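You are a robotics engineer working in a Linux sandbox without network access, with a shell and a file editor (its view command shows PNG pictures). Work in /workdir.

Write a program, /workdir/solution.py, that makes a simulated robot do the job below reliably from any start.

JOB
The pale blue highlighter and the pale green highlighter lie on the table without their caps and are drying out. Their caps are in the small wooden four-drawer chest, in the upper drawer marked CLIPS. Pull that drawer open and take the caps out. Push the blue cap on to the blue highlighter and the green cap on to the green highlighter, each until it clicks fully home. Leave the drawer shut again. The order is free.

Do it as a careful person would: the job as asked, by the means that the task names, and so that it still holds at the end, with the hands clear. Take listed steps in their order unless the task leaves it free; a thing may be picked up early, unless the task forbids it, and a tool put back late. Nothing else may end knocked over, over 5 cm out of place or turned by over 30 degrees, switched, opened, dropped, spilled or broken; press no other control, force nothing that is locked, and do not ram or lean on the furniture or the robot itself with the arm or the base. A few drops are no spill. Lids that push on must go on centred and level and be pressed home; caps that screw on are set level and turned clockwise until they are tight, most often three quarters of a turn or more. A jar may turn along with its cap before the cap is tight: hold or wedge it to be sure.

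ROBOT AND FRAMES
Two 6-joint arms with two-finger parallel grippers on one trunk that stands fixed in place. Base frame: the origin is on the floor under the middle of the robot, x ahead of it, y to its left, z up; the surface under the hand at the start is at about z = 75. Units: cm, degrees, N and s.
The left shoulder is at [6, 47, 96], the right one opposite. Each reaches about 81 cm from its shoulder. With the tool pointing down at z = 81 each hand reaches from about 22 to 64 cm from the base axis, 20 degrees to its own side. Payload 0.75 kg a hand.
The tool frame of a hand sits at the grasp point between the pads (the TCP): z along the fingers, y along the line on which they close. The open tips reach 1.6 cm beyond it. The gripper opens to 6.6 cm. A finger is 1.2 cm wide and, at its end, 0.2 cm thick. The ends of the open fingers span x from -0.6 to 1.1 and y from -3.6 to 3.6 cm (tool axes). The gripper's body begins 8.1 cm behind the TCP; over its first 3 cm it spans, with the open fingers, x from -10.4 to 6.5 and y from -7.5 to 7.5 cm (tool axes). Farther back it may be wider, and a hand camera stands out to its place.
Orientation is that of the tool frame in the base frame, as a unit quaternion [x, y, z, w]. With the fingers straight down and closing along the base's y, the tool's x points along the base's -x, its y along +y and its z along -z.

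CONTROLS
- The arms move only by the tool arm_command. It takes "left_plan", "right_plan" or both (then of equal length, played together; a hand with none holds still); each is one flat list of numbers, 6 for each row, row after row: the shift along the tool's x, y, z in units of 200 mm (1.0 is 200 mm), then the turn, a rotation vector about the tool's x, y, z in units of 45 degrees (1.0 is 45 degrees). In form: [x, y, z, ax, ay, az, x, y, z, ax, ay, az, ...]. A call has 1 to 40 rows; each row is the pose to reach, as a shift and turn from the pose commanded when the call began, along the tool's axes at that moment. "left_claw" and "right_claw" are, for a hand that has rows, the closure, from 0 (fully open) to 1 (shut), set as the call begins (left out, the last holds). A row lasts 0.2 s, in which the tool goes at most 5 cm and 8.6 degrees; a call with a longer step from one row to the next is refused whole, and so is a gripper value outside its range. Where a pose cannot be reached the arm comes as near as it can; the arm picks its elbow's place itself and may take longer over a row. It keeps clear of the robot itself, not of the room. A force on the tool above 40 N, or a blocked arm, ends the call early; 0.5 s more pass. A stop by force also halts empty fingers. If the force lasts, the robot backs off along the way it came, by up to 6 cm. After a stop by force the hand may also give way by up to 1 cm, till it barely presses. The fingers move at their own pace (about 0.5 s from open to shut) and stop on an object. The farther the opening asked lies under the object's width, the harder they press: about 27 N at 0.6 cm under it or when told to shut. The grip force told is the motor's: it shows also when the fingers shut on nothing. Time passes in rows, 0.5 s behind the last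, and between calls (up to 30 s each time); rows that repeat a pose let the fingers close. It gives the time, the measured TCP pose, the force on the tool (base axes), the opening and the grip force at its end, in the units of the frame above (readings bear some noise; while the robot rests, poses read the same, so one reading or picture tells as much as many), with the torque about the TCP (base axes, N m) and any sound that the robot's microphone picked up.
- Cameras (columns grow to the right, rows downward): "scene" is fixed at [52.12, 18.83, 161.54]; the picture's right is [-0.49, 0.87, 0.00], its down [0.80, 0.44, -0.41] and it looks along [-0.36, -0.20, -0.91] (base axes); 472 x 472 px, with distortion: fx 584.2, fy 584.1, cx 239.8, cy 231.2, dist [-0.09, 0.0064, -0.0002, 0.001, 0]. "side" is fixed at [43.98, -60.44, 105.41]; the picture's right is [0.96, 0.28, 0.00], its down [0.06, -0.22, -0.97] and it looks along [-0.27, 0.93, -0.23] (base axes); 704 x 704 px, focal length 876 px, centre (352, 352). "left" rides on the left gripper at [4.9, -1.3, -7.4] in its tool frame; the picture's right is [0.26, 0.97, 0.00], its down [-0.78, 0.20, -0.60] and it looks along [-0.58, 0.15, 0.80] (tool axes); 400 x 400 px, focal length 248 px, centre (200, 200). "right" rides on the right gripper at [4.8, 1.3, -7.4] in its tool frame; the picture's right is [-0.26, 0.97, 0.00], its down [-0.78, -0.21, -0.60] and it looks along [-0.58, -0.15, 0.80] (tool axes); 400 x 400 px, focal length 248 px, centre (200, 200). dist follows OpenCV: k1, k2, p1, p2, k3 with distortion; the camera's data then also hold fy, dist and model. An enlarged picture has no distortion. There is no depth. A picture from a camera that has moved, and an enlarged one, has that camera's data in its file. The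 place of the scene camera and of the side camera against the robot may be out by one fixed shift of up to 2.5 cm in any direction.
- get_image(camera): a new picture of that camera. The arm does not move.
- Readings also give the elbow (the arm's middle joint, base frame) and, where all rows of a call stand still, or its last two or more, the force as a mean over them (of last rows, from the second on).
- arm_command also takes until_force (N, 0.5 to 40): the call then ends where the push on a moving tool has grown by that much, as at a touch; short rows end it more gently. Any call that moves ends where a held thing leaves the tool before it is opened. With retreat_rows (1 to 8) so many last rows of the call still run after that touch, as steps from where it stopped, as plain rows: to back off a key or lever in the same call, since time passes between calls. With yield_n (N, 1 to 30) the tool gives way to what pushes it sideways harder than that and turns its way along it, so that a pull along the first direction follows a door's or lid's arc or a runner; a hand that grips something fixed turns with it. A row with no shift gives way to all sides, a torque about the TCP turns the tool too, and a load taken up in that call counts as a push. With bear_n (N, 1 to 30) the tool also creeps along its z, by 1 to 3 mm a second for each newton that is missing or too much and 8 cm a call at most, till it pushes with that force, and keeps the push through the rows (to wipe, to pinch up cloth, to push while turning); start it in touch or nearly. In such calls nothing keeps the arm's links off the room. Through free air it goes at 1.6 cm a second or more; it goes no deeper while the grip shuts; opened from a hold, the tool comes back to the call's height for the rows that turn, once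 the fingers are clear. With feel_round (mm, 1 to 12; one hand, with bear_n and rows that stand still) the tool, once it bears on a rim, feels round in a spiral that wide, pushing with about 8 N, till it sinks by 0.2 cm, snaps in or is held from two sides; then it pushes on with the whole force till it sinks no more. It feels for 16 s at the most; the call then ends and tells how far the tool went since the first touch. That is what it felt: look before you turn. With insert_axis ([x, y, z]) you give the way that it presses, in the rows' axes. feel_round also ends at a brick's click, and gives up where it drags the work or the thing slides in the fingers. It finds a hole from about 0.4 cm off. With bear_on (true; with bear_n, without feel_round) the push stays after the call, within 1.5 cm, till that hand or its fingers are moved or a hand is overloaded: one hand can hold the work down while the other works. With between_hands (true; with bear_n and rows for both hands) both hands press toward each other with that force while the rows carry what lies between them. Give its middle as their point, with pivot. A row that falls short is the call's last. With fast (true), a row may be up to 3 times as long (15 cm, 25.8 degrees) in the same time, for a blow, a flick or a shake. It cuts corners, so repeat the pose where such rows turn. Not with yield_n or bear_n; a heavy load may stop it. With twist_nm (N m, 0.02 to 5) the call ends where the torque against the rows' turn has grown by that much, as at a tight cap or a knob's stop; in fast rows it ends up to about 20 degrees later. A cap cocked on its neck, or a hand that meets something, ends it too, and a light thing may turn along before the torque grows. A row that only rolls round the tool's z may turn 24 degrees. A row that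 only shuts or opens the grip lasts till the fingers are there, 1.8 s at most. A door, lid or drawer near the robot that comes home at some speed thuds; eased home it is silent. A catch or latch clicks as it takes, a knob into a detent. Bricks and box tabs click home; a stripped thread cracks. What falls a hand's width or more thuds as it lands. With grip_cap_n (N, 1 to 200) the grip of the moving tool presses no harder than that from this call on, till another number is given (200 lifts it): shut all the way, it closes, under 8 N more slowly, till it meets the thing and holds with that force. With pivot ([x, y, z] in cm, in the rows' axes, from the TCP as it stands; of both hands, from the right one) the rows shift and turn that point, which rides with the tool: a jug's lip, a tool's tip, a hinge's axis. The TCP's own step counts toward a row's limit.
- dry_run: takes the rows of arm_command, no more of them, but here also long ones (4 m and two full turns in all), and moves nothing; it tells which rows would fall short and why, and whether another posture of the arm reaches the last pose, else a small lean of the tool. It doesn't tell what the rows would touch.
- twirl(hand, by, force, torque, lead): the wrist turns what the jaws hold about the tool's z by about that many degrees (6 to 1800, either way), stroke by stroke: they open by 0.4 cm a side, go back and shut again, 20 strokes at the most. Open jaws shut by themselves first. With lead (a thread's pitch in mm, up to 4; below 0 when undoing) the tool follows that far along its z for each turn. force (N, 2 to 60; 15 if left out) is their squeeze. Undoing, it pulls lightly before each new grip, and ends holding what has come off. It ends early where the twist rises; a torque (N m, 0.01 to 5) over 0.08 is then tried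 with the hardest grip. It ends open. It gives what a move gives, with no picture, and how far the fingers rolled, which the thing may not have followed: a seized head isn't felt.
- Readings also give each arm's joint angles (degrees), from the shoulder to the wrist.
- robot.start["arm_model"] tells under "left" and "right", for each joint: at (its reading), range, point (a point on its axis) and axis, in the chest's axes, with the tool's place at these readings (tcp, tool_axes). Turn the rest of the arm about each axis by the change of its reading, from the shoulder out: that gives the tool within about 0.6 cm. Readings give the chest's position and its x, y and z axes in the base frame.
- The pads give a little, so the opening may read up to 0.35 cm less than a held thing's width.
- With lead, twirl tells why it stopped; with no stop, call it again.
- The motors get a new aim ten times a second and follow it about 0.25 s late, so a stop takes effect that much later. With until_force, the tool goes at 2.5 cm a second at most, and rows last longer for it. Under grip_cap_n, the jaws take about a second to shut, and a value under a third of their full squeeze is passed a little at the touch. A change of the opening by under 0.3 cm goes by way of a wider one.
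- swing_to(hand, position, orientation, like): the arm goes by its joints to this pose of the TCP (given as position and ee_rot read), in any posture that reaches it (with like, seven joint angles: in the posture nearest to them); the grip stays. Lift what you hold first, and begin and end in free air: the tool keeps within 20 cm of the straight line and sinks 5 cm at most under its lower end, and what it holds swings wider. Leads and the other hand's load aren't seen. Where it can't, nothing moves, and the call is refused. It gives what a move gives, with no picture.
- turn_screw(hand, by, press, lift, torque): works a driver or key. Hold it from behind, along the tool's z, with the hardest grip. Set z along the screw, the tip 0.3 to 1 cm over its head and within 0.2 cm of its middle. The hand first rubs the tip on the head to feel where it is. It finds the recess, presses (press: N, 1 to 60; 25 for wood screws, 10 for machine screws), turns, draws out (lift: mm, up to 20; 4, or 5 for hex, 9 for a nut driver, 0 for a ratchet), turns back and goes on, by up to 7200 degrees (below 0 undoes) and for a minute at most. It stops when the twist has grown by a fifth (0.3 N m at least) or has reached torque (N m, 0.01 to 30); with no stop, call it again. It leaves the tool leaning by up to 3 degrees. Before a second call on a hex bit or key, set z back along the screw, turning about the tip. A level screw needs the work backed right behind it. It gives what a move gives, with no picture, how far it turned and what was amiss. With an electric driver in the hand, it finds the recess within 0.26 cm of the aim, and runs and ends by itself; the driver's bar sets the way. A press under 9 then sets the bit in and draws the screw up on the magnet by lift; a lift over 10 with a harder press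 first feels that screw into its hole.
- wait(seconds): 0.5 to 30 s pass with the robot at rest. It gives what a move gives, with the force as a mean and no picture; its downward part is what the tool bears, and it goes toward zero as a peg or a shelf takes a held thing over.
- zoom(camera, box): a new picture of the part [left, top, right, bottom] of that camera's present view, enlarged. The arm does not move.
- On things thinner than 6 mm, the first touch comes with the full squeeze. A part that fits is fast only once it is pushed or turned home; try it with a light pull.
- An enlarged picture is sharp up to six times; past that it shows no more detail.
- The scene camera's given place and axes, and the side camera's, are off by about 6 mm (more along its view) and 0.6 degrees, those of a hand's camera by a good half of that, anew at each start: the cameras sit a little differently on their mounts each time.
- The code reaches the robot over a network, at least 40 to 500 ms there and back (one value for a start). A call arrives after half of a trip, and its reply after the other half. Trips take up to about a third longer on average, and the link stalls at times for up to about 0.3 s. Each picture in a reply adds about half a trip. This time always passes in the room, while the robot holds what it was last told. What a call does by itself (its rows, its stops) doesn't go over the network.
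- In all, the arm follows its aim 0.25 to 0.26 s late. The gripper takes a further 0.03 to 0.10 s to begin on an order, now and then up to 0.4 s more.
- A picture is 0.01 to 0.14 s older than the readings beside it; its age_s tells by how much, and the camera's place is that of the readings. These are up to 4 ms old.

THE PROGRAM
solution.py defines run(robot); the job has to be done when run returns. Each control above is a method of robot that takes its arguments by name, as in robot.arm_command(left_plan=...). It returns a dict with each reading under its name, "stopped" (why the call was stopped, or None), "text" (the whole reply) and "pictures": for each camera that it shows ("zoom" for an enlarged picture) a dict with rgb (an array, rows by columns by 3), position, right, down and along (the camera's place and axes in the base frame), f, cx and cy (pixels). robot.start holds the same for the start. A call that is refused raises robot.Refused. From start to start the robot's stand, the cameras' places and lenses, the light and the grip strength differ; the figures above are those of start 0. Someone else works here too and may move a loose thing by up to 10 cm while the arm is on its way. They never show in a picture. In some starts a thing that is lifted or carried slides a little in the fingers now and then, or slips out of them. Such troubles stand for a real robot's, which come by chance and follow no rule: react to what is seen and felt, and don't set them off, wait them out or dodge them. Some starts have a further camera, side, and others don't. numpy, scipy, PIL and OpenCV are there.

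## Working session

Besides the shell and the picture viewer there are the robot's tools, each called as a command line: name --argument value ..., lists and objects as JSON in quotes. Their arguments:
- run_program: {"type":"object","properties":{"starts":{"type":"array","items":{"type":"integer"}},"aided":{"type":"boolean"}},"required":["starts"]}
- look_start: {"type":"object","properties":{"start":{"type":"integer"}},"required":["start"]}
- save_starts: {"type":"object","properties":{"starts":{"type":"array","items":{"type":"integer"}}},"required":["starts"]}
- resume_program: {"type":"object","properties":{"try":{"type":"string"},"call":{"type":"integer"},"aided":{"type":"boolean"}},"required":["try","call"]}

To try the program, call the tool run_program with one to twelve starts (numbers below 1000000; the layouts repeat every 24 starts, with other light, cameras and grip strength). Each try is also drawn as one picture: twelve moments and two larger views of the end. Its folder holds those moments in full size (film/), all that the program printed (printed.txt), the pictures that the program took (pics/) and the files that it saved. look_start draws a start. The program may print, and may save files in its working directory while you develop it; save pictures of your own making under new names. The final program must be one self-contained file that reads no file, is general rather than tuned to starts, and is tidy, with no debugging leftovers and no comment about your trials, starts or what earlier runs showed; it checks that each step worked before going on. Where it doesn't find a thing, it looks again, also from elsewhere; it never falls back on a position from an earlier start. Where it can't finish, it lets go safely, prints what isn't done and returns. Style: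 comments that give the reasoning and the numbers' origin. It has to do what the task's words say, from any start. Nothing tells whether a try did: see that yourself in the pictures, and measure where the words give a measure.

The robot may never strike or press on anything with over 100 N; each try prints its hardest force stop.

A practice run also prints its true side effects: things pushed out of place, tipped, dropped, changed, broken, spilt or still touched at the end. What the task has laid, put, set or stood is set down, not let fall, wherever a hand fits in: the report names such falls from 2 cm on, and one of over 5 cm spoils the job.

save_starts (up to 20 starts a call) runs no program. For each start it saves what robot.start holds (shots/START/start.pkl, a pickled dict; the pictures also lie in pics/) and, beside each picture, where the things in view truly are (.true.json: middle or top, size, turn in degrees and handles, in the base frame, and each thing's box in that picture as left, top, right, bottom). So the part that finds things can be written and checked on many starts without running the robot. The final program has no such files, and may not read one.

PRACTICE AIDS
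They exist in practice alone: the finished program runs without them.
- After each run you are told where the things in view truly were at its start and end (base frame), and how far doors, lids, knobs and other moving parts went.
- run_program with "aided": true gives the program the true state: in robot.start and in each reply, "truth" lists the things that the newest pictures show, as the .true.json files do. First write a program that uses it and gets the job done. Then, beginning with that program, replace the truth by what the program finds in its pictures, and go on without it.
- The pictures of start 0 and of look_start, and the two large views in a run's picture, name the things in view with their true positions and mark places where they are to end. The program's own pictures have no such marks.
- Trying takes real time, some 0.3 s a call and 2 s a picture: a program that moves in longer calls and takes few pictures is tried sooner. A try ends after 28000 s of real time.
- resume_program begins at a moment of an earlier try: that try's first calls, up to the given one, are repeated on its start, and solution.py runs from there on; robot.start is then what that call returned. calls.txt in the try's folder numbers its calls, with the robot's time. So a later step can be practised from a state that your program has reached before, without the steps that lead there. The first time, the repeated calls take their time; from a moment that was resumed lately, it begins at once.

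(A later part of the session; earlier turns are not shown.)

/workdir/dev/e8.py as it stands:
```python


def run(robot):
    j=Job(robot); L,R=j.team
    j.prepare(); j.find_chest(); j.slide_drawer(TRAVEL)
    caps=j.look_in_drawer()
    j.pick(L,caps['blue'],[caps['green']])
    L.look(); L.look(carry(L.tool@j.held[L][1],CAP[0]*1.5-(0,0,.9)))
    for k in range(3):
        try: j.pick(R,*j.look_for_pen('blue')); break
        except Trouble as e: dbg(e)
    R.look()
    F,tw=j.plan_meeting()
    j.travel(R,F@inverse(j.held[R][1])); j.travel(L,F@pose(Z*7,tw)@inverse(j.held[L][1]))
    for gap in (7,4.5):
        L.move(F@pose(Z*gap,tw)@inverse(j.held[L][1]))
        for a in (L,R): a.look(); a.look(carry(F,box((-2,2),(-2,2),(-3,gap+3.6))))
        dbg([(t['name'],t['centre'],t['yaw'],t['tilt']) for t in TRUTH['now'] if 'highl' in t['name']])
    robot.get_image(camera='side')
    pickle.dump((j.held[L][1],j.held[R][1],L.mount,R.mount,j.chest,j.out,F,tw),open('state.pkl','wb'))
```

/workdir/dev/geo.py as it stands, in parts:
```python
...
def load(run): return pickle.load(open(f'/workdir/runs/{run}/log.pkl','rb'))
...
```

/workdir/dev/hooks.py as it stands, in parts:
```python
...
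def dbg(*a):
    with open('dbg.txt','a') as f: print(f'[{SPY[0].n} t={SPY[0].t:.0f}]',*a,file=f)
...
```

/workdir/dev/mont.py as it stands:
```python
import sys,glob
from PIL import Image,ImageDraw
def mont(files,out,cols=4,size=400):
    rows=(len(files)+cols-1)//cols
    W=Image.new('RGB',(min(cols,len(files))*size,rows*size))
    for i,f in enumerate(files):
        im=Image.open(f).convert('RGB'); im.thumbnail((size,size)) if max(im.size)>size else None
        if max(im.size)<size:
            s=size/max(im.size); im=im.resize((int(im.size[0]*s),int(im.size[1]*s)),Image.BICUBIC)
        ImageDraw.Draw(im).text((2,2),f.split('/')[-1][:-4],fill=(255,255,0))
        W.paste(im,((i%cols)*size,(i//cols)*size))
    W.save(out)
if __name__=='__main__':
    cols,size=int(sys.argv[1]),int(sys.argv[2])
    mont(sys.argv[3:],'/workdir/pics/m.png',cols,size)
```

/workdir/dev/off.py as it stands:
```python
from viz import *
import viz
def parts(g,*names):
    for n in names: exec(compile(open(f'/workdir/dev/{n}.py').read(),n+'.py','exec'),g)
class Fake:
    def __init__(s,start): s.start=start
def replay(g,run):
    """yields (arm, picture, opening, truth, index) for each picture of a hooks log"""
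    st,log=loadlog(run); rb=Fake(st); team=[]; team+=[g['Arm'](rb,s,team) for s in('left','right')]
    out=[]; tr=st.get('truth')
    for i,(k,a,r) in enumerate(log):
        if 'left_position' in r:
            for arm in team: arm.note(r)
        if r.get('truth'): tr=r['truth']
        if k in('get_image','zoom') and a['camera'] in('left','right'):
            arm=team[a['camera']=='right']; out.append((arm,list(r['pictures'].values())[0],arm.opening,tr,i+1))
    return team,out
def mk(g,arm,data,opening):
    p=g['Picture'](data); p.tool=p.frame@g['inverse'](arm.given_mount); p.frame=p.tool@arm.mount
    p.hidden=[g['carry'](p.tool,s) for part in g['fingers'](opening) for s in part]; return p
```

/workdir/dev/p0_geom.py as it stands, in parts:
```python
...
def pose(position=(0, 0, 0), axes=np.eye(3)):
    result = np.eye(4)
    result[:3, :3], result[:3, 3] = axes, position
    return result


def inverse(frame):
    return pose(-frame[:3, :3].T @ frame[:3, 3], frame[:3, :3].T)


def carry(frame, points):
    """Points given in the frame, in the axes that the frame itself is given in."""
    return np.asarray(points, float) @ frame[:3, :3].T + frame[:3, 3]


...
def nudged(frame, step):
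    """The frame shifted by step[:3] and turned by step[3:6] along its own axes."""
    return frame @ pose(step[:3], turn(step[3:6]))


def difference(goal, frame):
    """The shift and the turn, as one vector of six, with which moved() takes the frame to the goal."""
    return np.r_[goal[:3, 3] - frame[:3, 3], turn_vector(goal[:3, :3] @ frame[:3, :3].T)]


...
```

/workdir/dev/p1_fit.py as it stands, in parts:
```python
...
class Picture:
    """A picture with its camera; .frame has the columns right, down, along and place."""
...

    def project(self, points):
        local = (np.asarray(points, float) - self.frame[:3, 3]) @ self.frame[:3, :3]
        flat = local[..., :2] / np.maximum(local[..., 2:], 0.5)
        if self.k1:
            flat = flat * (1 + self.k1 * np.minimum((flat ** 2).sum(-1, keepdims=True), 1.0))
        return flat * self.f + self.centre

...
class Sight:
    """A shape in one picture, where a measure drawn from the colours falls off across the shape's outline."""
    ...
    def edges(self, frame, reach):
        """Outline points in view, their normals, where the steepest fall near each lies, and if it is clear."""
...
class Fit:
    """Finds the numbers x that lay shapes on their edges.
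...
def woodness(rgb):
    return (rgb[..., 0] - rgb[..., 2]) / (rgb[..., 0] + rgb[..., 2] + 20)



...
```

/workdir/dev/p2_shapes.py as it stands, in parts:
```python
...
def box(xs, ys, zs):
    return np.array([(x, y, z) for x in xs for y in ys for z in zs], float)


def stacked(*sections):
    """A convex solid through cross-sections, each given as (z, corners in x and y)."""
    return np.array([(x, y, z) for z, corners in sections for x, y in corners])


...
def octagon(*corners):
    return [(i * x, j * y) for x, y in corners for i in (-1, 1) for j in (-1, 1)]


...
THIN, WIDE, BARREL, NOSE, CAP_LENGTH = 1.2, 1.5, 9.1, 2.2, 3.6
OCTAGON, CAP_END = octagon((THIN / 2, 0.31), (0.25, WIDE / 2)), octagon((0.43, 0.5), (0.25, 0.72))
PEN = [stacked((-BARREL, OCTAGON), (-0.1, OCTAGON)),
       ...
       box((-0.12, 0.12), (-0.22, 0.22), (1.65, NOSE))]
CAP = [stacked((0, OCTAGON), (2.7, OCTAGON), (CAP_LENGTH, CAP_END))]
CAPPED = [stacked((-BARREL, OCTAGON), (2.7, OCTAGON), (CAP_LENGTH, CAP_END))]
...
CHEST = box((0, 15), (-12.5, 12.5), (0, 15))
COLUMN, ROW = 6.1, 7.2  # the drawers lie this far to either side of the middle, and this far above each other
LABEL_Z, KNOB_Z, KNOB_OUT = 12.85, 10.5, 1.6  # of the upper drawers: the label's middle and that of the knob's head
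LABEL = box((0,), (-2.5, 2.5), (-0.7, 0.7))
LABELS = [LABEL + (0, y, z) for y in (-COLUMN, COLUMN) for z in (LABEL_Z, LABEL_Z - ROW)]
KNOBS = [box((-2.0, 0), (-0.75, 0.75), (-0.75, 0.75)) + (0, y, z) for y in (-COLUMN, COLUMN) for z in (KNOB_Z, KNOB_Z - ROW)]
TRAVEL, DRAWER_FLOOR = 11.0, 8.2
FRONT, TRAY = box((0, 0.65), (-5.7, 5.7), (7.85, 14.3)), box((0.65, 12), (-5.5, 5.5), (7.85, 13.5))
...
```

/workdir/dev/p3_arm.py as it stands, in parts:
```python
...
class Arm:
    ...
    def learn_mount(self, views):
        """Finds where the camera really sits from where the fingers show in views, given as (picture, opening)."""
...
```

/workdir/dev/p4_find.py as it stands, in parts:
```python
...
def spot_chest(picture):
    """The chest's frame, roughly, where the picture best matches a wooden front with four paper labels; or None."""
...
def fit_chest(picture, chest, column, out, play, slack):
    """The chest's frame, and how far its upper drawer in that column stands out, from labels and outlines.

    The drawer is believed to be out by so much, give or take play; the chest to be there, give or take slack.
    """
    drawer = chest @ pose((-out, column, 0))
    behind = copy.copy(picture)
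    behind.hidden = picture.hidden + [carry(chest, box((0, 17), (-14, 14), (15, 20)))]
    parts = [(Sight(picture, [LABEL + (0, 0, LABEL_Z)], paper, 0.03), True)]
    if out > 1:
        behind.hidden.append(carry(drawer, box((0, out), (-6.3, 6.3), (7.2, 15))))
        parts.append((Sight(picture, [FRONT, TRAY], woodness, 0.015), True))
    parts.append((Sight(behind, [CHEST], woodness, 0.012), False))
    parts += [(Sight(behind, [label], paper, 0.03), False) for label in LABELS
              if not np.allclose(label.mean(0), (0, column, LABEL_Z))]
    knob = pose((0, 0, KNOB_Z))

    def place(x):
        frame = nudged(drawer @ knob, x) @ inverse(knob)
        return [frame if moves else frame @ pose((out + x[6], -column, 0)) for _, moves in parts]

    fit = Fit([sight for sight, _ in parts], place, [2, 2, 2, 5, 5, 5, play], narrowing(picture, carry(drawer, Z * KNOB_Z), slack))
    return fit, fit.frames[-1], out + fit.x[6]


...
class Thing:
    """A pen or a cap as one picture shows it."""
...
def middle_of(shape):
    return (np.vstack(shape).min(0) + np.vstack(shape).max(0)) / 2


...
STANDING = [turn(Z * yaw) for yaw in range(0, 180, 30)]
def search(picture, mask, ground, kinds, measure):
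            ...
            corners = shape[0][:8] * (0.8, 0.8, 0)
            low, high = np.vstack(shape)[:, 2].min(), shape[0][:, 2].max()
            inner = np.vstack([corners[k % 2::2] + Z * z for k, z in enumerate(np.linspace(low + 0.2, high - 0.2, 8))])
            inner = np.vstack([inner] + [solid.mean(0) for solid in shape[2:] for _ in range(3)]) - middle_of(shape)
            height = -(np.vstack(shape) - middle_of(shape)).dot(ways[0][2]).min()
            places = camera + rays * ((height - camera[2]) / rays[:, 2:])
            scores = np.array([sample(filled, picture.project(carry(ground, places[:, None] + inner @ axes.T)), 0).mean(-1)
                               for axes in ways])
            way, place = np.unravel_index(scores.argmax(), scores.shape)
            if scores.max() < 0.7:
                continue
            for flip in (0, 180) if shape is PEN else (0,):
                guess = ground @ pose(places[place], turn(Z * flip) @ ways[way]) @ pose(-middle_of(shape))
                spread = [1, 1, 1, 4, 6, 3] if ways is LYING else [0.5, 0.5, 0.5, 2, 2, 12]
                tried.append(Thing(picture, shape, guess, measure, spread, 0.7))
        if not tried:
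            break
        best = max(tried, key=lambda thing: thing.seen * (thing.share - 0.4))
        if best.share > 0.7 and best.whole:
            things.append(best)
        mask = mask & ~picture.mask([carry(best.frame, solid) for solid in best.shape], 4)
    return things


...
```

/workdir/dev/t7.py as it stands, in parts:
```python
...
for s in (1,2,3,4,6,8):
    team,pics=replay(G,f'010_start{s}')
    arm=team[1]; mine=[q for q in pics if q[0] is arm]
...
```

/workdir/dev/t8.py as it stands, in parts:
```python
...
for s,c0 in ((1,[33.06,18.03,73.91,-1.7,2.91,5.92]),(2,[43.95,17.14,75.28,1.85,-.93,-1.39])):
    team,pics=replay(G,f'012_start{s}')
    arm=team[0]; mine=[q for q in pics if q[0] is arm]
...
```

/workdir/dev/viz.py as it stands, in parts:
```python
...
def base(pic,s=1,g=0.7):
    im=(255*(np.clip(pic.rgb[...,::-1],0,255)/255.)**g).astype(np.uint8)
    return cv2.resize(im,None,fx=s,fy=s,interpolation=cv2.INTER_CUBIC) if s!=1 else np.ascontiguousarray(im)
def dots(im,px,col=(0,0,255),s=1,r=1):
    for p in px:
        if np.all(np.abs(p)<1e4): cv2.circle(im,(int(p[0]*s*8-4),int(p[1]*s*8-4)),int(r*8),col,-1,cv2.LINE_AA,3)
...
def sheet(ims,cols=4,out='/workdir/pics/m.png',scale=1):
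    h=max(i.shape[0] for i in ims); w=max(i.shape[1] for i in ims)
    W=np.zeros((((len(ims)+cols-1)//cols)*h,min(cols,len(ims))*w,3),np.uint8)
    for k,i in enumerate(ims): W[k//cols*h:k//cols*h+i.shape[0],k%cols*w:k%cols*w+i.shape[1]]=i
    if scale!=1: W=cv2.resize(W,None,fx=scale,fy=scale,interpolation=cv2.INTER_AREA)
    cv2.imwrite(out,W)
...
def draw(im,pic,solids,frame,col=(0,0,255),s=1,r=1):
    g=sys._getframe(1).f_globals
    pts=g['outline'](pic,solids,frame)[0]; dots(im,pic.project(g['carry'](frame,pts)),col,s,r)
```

View /workdir/pics/m.png

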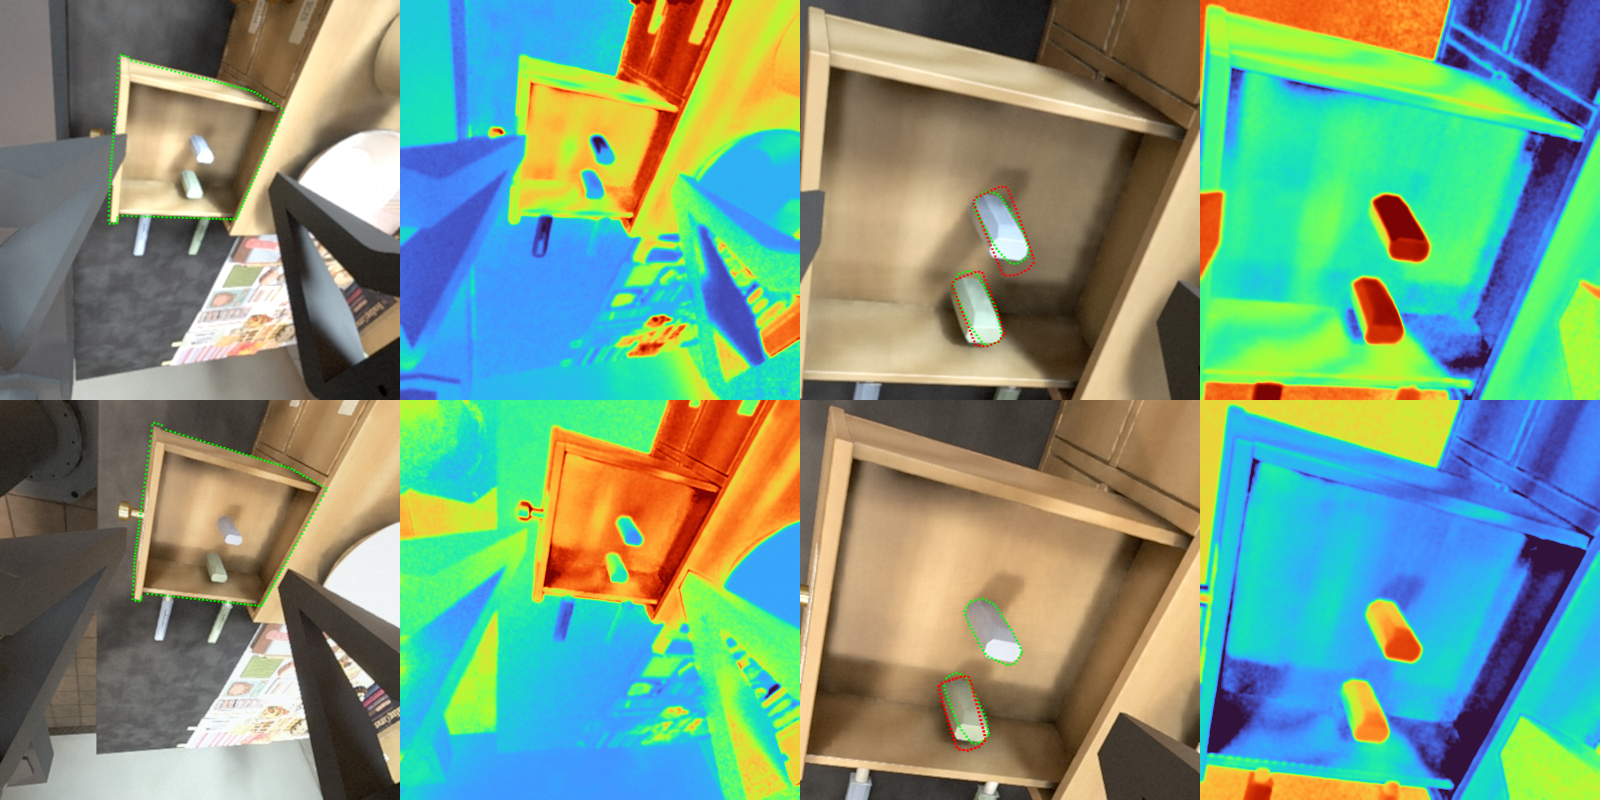

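```bash
cd /workdir; cat > dev/shapefit.py <<'EOF'
from scipy.optimize import least_squares
def signed(p,solids,F,pts):
    ds=[]
    for solid in solids:
        px=p.project(carry(F,solid)); o=cv2.convexHull(px.astype(np.float32),returnPoints=False).ravel(); h=px[o]
        sd=np.roll(h,-1,0)-h; n=np.c_[sd[:,1],-sd[:,0]]/(np.linalg.norm(sd,axis=1)[:,None]+1e-9)
        ds.append(((pts[:,None]-h)*n).sum(-1).max(1))
    return np.min(ds,0)
def shapefit(views,make,q0,qs,rounds=3,spread=(1,1,1,5,5,5)):
    """views: [picture, frame, measure, contrast]; make(q)->solids; last q is the px bias"""
    q0=np.array(q0,float); q=q0.copy(); qs=np.array(qs,float); n=len(q)
    for r in range(rounds):
        E=[]
        for p,F,m,c in views:
            pts,nr,fd,cl=Sight(p,make(q),m,c).edges(F,6 if r==0 else 3.5); E.append(fd[cl])
        def res(x):
            qq=q0+x[:n]*qs; S=make(qq); mid=pose(middle_of(S))
            return np.concatenate([x[:n]*.5]+[np.r_[signed(v[0],S,nudged(v[1]@mid,x[n+6*k:n+6*k+6])@inverse(mid),e)-qq[-1],x[n+6*k:n+6*k+6]/spread*.5] for k,(v,e) in enumerate(zip(views,E))])
        J=np.zeros((n+sum(len(e)+6 for e in E),n+6*len(views)),bool); J[:,:n]=1; i=n
        for k,e in enumerate(E): J[i:i+len(e)+6,n+6*k:n+6*k+6]=1; i+=len(e)+6
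        s=least_squares(res,np.r_[(q-q0)/qs,np.zeros(6*len(views))],loss='cauchy',f_scale=.7,jac_sparsity=J,diff_step=None,max_nfev=30,x_scale='jac')
        q=q0+s.x[:n]*qs; mid=pose(middle_of(make(q)))
        for k,v in enumerate(views): v[1]=nudged(v[1]@mid,s.x[n+6*k:n+6*k+6])@inverse(mid)
        print(r,q.round(3),'median',np.median(abs(s.fun)).round(2),'p90',np.percentile(abs(s.fun),90).round(2))
    return q
EOF
cat > dev/t9.py <<'EOF'
from off import *
G=globals(); parts(G,'p0_geom','p1_fit','p2_shapes','p3_arm','p4_find','shapefit')
V=[]
for d,F in pickle.load(open('/tmp/capviews.pkl','rb')):
    p=Picture.__new__(Picture); p.__dict__=d; t=Thing(p,CAP,F,coolness,[1,1,1,5,5,10],.2)
    if t.share>.72: V.append([p,t.frame,coolness,.015])
print(len(V))
def make(q): return [stacked((0,octagon((q[0],q[1]),(q[2],.75))),(q[3],octagon((q[0],q[1]),(q[2],.75))),(3.6,octagon((q[4],q[5]),(q[6],q[7]))))]
q=shapefit(V,make,[.6,.31,.25,2.7,.43,.5,.25,.72,0],[.02,.1,.1,.3,.1,.1,.1,.1,1])
ims=[]
for p,F,*_ in V[:8]:
    im=base(p,2,1.0); draw(im,p,make(q),F,(0,0,255),2,.8); u=(p.project(carry(F,(0,0,1.8)))*2).astype(int)
    for v in make(q)[0][16:]: dots(im,[p.project(carry(F,v))],(255,0,0),2,1.5)
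    ims.append(cv2.getRectSubPix(im,(300,300),(float(u[0]),float(u[1]))))
sheet(ims,4)
EOF
cd dev; python3 t9.py
```

```text
11
0 [ 0.6   0.35  0.26  2.78  0.44  0.55  0.18  0.76 -0.11] median 0.2 p90 0.71
1 [ 0.6   0.34  0.26  2.74  0.44  0.55  0.18  0.76 -0.22] median 0.2 p90 0.68
2 [ 0.61  0.34  0.27  2.72  0.45  0.55  0.18  0.77 -0.32] median 0.19 p90 0.69
```

View /workdir/pics/m.png

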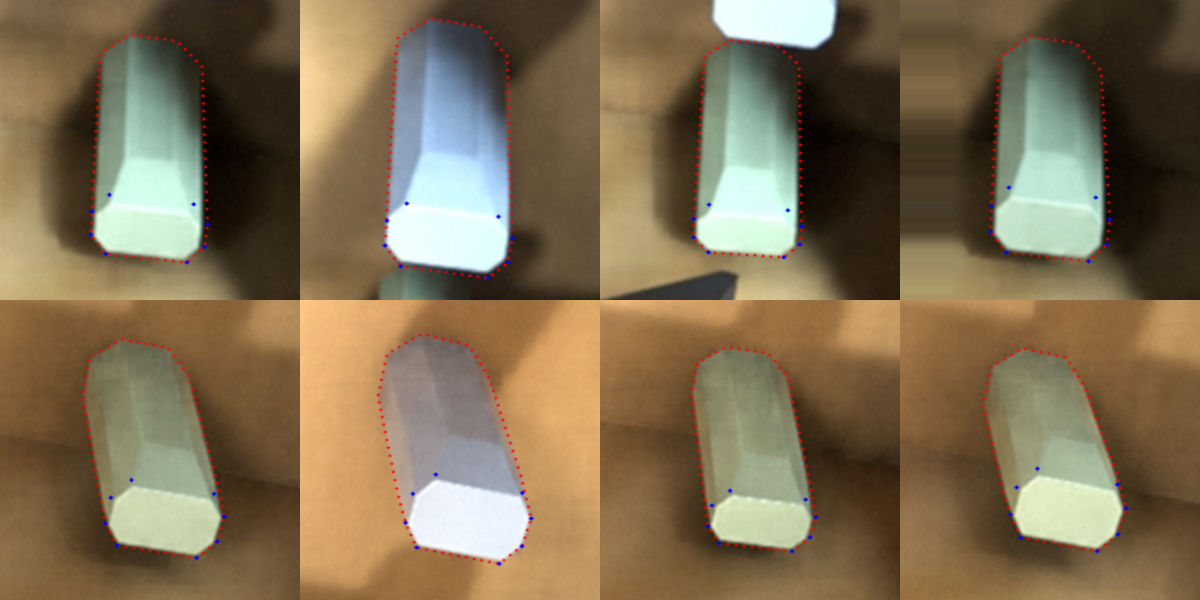

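```bash
cd /workdir; python3 - <<'EOF'
s=open('dev/p2_shapes.py').read()
s=s.replace("octagon((THIN / 2, 0.31), (0.25, WIDE / 2)), octagon((0.43, 0.5), (0.25, 0.72))","octagon((THIN / 2, 0.34), (0.26, WIDE / 2)), octagon((0.42, 0.55), (0.18, WIDE / 2))").replace("(2.7, OCTAGON)","(2.75, OCTAGON)")
open('dev/p2_shapes.py','w').write(s)
s=open('dev/p1_fit.py').read()
s=s.replace('''    return (rgb[..., 0] - rgb[..., 2]) / (rgb[..., 0] + rgb[..., 2] + 20)''','''    """Red less blue, against the brightness round about: a ratio pixel by pixel would shift blurred edges."""
    return (rgb[..., 0] - rgb[..., 2]) / cv2.GaussianBlur(rgb[..., 0] + rgb[..., 2] + 20, (0, 0), 8)''')
open('dev/p1_fit.py','w').write(s)
EOF
cat > dev/t10.py <<'EOF'
from off import *
G=globals(); parts(G,'p0_geom','p1_fit','p2_shapes','p3_arm','p4_find')
R=[]
for run,ks in [(f'010_start{s}',(0,1,2,3)) for s in(1,2,3,4,6,8)]+[(f'012_start{s}',(3,4,7,8,9,10)) for s in (1,2)]:
    team,pics=replay(G,run)
    arm=team[0]; mine=[q for q in pics if q[0] is arm]
    arm.learn_mount([(mk(G,a,d,o),o) for a,d,o,t,i in mine[:4 if run<'011' else 2]])
    ch=None
    for k in ks:
        p=mk(G,*mine[k][:3])
        if ch is None or k==4: ch=spot_chest(p)
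        f,ch,_=fit_chest(p,ch,-COLUMN,0,.02,1.2)
        if k<2 or k in(3,4) and run>'011': continue
        q=copy.copy(p); q.hidden=p.hidden+[carry(ch,box((0,17),(-14,14),(15,20)))]
        S=[Sight(p,[LABEL],paper,.03) for _ in range(4)]+[Sight(q,[CHEST],woodness,.012)]
        R.append((S,ch)); print(run,k,f.share,difference(ch,pose()))
m=pose((0,0,8))
def place(x):
    r=[]
    for j,(S,ch) in enumerate(R):
        F=nudged(ch@m,x[6+6*j:12+6*j])@inverse(m)
        r+=[F@pose((x[0],sd*(COLUMN+x[1]),LABEL_Z+x[2]-w*(ROW+x[3])),np.diag([1,1+x[4],1+x[5]])) for sd in(-1,1) for w in(0,1)]+[F]
    return r
f=Fit([s for S,_ in R for s in S],place,[.2,.2,.2,.2,.05,.05]+[1,1,1,3,3,3]*len(R),(6,4,3,3))
np.set_printoptions(precision=3); print(f.x[:6],f.doubt[:6],f.share.reshape(-1,5).mean(0))
EOF
cd dev; python3 t10.py
```

```text
010_start1 2 [1.   0.96 1.   1.   1.  ] [32.67 18.54 73.67 -0.89  2.97  5.82]
010_start1 3 [1.   0.97 0.96 1.   1.  ] [32.89 18.43 73.75 -1.13  2.64  5.91]
010_start2 2 [1.   0.99 1.   0.   1.  ] [44.1  17.15 75.36  1.69 -1.47 -1.25]
010_start2 3 [1.   0.98 1.   0.   0.97] [44.07 17.11 75.29  1.63 -1.27 -1.34]
010_start3 2 [1.   0.97 1.   0.   1.  ] [38.43 11.01 75.1  -0.59 -1.52 -1.15]
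010_start3 3 [1.   0.93 1.   0.   0.97] [38.41 11.06 75.03 -0.59 -1.36 -1.15]
010_start4 2 [0.97 0.99 1.   0.   0.97] [39.78 16.35 74.96  1.51 -2.37 -3.11]
010_start4 3 [0.98 0.97 1.   0.   0.97] [39.67 16.4  74.92  1.75 -2.44 -3.04]
010_start6 2 [1.   0.98 1.   1.   1.  ] [32.96 17.24 74.66 -0.54  0.34  2.32]
010_start6 3 [1.   0.96 1.   0.   1.  ] [33.02 17.16 74.72 -0.52  0.4   2.36]
010_start8 2 [1.   0.99 1.   1.   1.  ] [37.52 10.42 74.54 -3.01 -0.25  0.73]
010_start8 3 [1.   0.96 0.98 1.   1.  ] [37.54 10.52 74.54 -2.98 -0.07  0.79]
012_start1 7 [0.9  0.98 0.97 1.   0.91] [32.45 18.19 73.54 -1.67  3.41  5.05]
012_start1 8 [0.98 0.95 1.   0.72 0.92] [32.75 18.12 73.67 -1.72  3.03  5.5 ]
012_start1 9 [0.54 0.92 1.   0.   0.97] [32.98 18.13 73.83 -1.58  2.93  5.92]
012_start1 10 [0.55 0.97 1.   0.   1.  ] [33.09 18.06 73.92 -1.57  2.75  5.96]
012_start2 7 [1.   0.96 1.   1.   1.  ] [44.09 17.34 75.34  1.73 -1.12 -1.17]
012_start2 8 [1.   0.93 1.   0.95 1.  ] [44.09 17.23 75.28  1.64 -1.09 -1.28]
012_start2 9 [1.   0.95 1.   0.   1.  ] [44.01 17.19 75.29  1.88 -0.97 -1.33]
012_start2 10 [1.   0.95 1.   0.   1.  ] [43.99 17.16 75.27  1.93 -1.02 -1.3 ]
[-0.096 -0.016  0.027 -0.045  0.009  0.067] [0.055 0.017 0.056 0.021 0.003 0.005] [0.991 0.998 0.5   0.997 0.965]
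```

```bash
cd /workdir; python3 - <<'EOF'
s=open('dev/p2_shapes.py').read()
s=s.replace("LABEL = box((0,), (-2.5, 2.5), (-0.7, 0.7))","LABEL = box((-0.08,), (-2.5, 2.5), (-0.75, 0.75))")
s=s.replace("KNOBS = [box((-2.0, 0), (-0.75, 0.75), (-0.75, 0.75)) + (0, y, z) for y in (-COLUMN, COLUMN) for z in (KNOB_Z, KNOB_Z - ROW)]\n","")
s=s.replace("LABEL_Z, KNOB_Z, KNOB_OUT = 12.85, 10.5, 1.6","LABEL_Z, KNOB_Z = 12.88, 10.5")
open('dev/p2_shapes.py','w').write(s)
s=open('dev/p4_find.py').read()
a=s.index("    drawer = chest @ pose((-out, column, 0))\n    behind"); b=s.index("    knob = pose((0, 0, KNOB_Z))")
s=s[:a]+'''    drawer = chest @ pose((-out, column, 0))
    hidden = [carry(chest, box((0, 17), (-14, 14), (15, 20)))]  # the top has no outline against the table
    parts = []  # each a sight, and whether it moves with the drawer
    if out > 1:
        hidden.append(carry(drawer, box((0, out), (-6.3, 6.3), (7.2, 15))))
        parts.append((Sight(picture.without([carry(chest, CHEST)]), [FRONT, TRAY], woodness, 0.015), True))
    if carry(inverse(drawer), picture.frame[:3, 3])[0] < -4:  # seen edgewise, a label tells nothing
        parts.append((Sight(picture, [LABEL + Z * LABEL_Z], paper, 0.03), True))
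    parts += [(Sight(picture.without(hidden), [label], paper, 0.03), False) for label in LABELS
              if not np.allclose(label.mean(0)[1:], (column, LABEL_Z))]
    parts.append((Sight(picture.without(hidden), [CHEST], woodness, 0.012), False))
'''+s[b:]
a=s.index("            way, place = np.unravel"); b=s.index("        if not tried:")
s=s[:a]+'''            # An upright cap fills its patch however it is turned, and a pen nearly so with its ends swapped.
            best = scores.max(1).argmax()
            for way in range(len(ways)) if ways is STANDING else (best, best - len(ways) // 2):
                if scores[way].max() > 0.7:
                    guess = ground @ pose(places[scores[way].argmax()], ways[way]) @ pose(-middle_of(shape))
                    spread = [0.7, 0.7, 0.7, 2, 2, 20] if ways is STANDING else [0.7, 1, 1, 10, 5, 3]
                    tried.append(Thing(picture, shape, guess, measure, spread, 0.6))
'''+s[b:]
open('dev/p4_find.py','w').write(s)
s=open('dev/p1_fit.py').read()
s=s.replace('''    def project(self, points):''','''    def without(self, solids):
        result = copy.copy(self)
        result.hidden = self.hidden + list(solids)
        return result

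    def project(self, points):''')
open('dev/p1_fit.py','w').write(s)
EOF
cd dev; python3 t8.py; cd ..; dev/mk.sh p5_plan.py p6_task.py e8.py
```

```text
[0.86 0.   0.88 0.67 0.94] [31.59 16.82 73.72 -2.96  3.97  5.13]
[ 7.61 -4.01 10.01] [0.07 0.05 1.  ] 0.52 48 True False
[ 7.58 -3.91  9.97] [0.1  0.08 0.99] 0.56 48 True False
[ 7.84 -0.37  9.45] [0.06 0.06 1.  ] 0.73 48 True False
[ 7.44 -0.19 10.18] [0.06 0.04 1.  ] 0.98 50 True True
[ 7.47 -0.23 10.1 ] [0.06 0.04 1.  ] 0.96 50 True False
[ 7.37 -3.93 10.55] [0.07 0.05 1.  ] 0.74 50 True False
[ 8.33 -5.07  8.29] [-0.58  0.81  0.08] 0.6 50 True False
[ 8.26 -5.    8.55] [ 0.56 -0.82 -0.05] 0.53 51 True False
[ 7.61 -4.01 10.01] [0.07 0.05 1.  ] 0.52 48 True False
[ 7.57 -3.89  9.99] [0.1  0.08 0.99] 0.58 48 True False
[ 7.75 -4.24  9.62] [0.06 0.07 1.  ] 0.83 46 True False
[ 7.38 -3.94 10.29] [0.06 0.06 1.  ] 0.94 49 True True
[ 7.37 -3.93 10.31] [0.06 0.06 1.  ] 0.94 49 True False
[ 7.38 -3.95 10.52] [0.07 0.05 1.  ] 0.74 50 True False
[ 8.33 -5.07  8.29] [-0.58  0.81  0.08] 0.6 50 True False
[ 8.26 -5.    8.55] [ 0.56 -0.82 -0.05] 0.53 51 True False
[0.95 0.   0.6  0.33 1.  ] [43.81 17.91 75.23  2.61 -0.53 -1.91]
[ 7.65 -0.32 10.18] [ 0.   -0.04  1.  ] 0.58 48 True False
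[ 7.47 -0.13 10.36] [ 0.01 -0.04  1.  ] 0.56 48 True False
[ 7.66 -0.28  9.84] [-0.01 -0.03  1.  ] 1.0 46 True True
[ 7.67 -0.29  9.82] [-0.01 -0.03  1.  ] 1.0 46 True False
[ 7.69 -0.31  9.77] [-0.01 -0.03  1.  ] 1.0 46 True False
[ 7.65 -4.27 10.13] [ 0.   -0.04  1.  ] 0.74 46 True False
[ 8.36 -5.16  8.47] [-0.6   0.8   0.09] 0.57 47 True False
[ 8.42 -5.23  8.55] [ 0.59 -0.8  -0.08] 0.57 47 True False
[ 7.62 -4.44  9.85] [-0.   -0.04  1.  ] 0.48 44 True False
[ 7.56 -4.42  9.97] [-0.01 -0.04  1.  ] 0.43 44 True False
[ 7.61 -4.2  10.07] [-0.01 -0.04  1.  ] 1.0 45 True True
[ 7.62 -4.21 10.06] [-0.01 -0.04  1.  ] 1.0 45 True False
[ 7.63 -4.22 10.03] [-0.01 -0.04  1.  ] 0.98 45 True False
[ 7.64 -4.25 10.09] [ 0.   -0.04  1.  ] 0.72 46 True False
[ 8.36 -5.15  8.48] [-0.6   0.8   0.09] 0.57 47 True False
[ 8.42 -5.22  8.55] [ 0.59 -0.8  -0.08] 0.57 47 True False
1001 ../solution.py
```

run_program --starts '[2]' --aided true

```text
start 2: the program ran to its end; ended at 111 s after 87 calls; force stops 0; side effects: highlighter blue was pushed out of place; highlighter blue is still touched; highlighter blue/cap is still touched; highlighter blue/cap does not stay where it was left; picture: runs/013_start2/film.png
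truly, at the start (base frame, cm): clips drawer middle [49.7, 10.7, 85.0], slid to 0.03 (shut 0.0, open 11.0); highlighter middle [38.0, -9.3, 75.6], turned -90.0 degrees; highlighter middle [48.0, -9.3, 75.6], turned -90.0 degrees; dial middle [51.0, 22.2, 94.8], turned to 0.0 degrees (shut 0.0, open 355.0); timer middle [51.0, 22.2, 91.7], turned -90.0 degrees; trinket dish middle [51.0, 11.8, 91.2], turned -90.0 degrees; tapes drawer middle [49.7, 22.9, 85.0], slid to 0.04 (shut 0.0, open 11.0); desk chest middle [51.0, 16.7, 82.5], turned -90.0 degrees; erasers drawer middle [49.8, 22.8, 77.8], slid to 0.0 (shut 0.0, open 11.0); badges drawer middle [49.8, 10.6, 77.8], slid to 0.0 (shut 0.0, open 11.0); zebra bookmark middle [63.3, -12.1, 76.5], turned -90.0 degrees; wrapped craft mat middle [63.1, -23.9, 75.1], turned -91.0 degrees; bird bookmark middle [65.2, -6.5, 76.5], turned -90.0 degrees; glitter pen middle [66.8, -19.2, 75.6], turned 180.0 degrees; wrapped notebook middle [67.4, -10.1, 75.8], turned -90.0 degrees; bear sticky note pack middle [62.6, -33.0, 75.2], turned -90.0 degrees
truly, at the end (base frame, cm): clips drawer middle [38.7, 10.8, 85.0], slid to 11.0 (shut 0.0, open 11.0); highlighter middle [38.8, -6.6, 88.5], turned -81.0 degrees; highlighter middle [48.0, -9.3, 75.6], turned -90.0 degrees; highlighter cap middle [41.9, -3.2, 100.9], turned -82.0 degrees; highlighter cap middle [39.9, 6.6, 85.0], turned -90.0 degrees; trinket dish middle [50.9, 11.8, 91.2], turned -90.0 degrees; badges drawer middle [49.7, 10.7, 77.8], slid to 0.01 (shut 0.0, open 11.0); dial middle [51.0, 22.3, 94.8], turned to 0.0 degrees (shut 0.0, open 355.0); desk chest middle [50.9, 16.8, 82.5], turned -90.0 degrees; timer middle [51.0, 22.3, 91.7], turned -91.0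 degrees; zebra bookmark middle [63.3, -12.1, 76.5], turned -90.0 degrees; bird bookmark middle [65.2, -6.5, 76.5], turned -90.0 degrees; tapes drawer middle [49.8, 22.9, 85.0], slid to 0.04 (shut 0.0, open 11.0); wrapped notebook middle [67.4, -10.1, 75.8], turned -90.0 degrees; wrapped craft mat middle [63.1, -23.9, 75.1], turned -91.0 degrees; glitter pen middle [66.8, -19.2, 75.6], turned 180.0 degrees
truly, parts that move: clips drawer slides from 0 (shut) to 110 (open) mm: 0.3 at the start, 0.1 to 110 on the way, 110 at the end; dial turns from 0 (shut) to 355 (open) degrees: 0 at the start, 0 to 0 on the way, 0 at the end; tapes drawer slides from 0 (shut) to 110 (open) mm: 0.4 at the start, 0.4 to 0.4 on the way, 0.4 at the end; erasers drawer slides from 0 (shut) to 110 (open) mm: 0 at the start, 0 to 0 on the way, 0 at the end; badges drawer slides from 0 (shut) to 110 (open) mm: 0 at the start, 0 to 0.1 on the way, 0.1 at the end
```

```bash
cd /workdir; cat > dev/d.sh <<'EOF'
#!/bin/bash
# usage: d.sh run [first line]
tail -n +${2:-1} /workdir/runs/$1*/dbg.txt | sed 's/np.float64//g; s/np.float32//g; s/np.int64//g; s/  */ /g' | cut -c1-260
EOF
chmod +x dev/d.sh; dev/d.sh 013 7
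```

```text
[34 t=44] slid [-10.93 0.14 0.07 0.13 -0.58 -0.09] [ 8.7 -14.7 -7.8] 1.42
[39 t=54] chest [43.8 17.98 75.27 2.6 -0.53 -1.8 ] 10.94 [0.86 0. 0.57 0. 1. ] 0.86
[40 t=54] cap [ 7.63 -0.3 9.83] [-0.01 -0.03 1. ] 1.0 0.0
[40 t=54] cap [ 7.55 -4.2 10.08] [-0.01 -0.03 1. ] 1.0 -0.25
[40 t=54] grip (0, 20, -18) 3.4 0.63
[43 t=59] pick 5 [40.07 11.06 84.43] 0.99 125 [-0.04 -0.22 -9.31 0.51 0.2 0.84]
[45 t=61] pick 2.5 [40.01 10.91 84.56] 1.0 121 [-0.11 -0.26 -4.99 0.04 0.26 -0.32]
[47 t=63] pick 0 [40. 10.77 84.58] 0.99 138 [ 0. -0.05 -2.37 0.15 -0.24 -0.66]
[49 t=65] pick 0 [39.95 10.71 84.6 ] 0.78 134 [-0.05 -0.04 -0.08 -1.13 -0.14 0.16]
[50 t=67] shut 1.36
[56 t=76] table True [47.14 -7.7 76.08] [ 0.09 1. -0. ] 0.98 53 -0.18
[56 t=76] table True [36.62 -6.97 75.89] [0.05 1. 0.01] 0.94 53 0.07
[56 t=76] grip (180, 65, 0) 3.4 1.2
[59 t=82] pick 5 [37.74 -7.53 76.57] 0.62 151 [ 1.15 -0.52 -8.25 0.84 -0.15 -4.13]
[61 t=84] pick 2.5 [38.17 -8.08 76.55] 0.63 156 [ 0.49 -0.67 -5.04 0.87 -0. -0.71]
[63 t=86] pick 0 [38.54 -8.53 76.48] 0.65 163 [ 0.32 -0.51 -2.58 0.61 0.25 -0.47]
[65 t=88] pick 0 [38.93 -8.39 76.45] 0.62 176 [ 0.48 0.15 -0.03 0.02 -0.35 0. ]
[67 t=89] pick 0 [38.81 -8.74 76.35] 0.65 169 [-0.31 -0.39 -0.3 -0.2 0.36 -0.04]
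[69 t=91] pick None [38.91 -8.68 76.39] 0.63 175 [ 0.05 0.02 -0.02 -0.34 0.01 0.01]
[70 t=93] shut 1.36
[72 t=96] meet [42.05 -5.95 94. ] 65 90 0
[81 t=106] [('highlighter', [38.9, -6.6, 88.6], -81.0, 26), ('highlighter', [48.0, -9.3, 75.6], -90.0, 90), ('highlighter cap', [42.0, -2.1, 102.7], -82.0, 30)]
[86 t=109] [('highlighter', [38.8, -6.6, 88.5], -81.0, 26), ('highlighter', [48.0, -9.3, 75.6], -90.0, 90), ('highlighter cap', [41.9, -3.2, 100.9], -82.0, 30)]
```

```bash
cd /workdir; D=runs/013_start2; python3 dev/mont.py 4 400 $(ls $D/dbg/*pick* | sed -n '3,6p;9,10p') $(ls $D/pics/*.png | tail -9 | sed -n '1,2p;5,8p')
```

```text
(no output)
```

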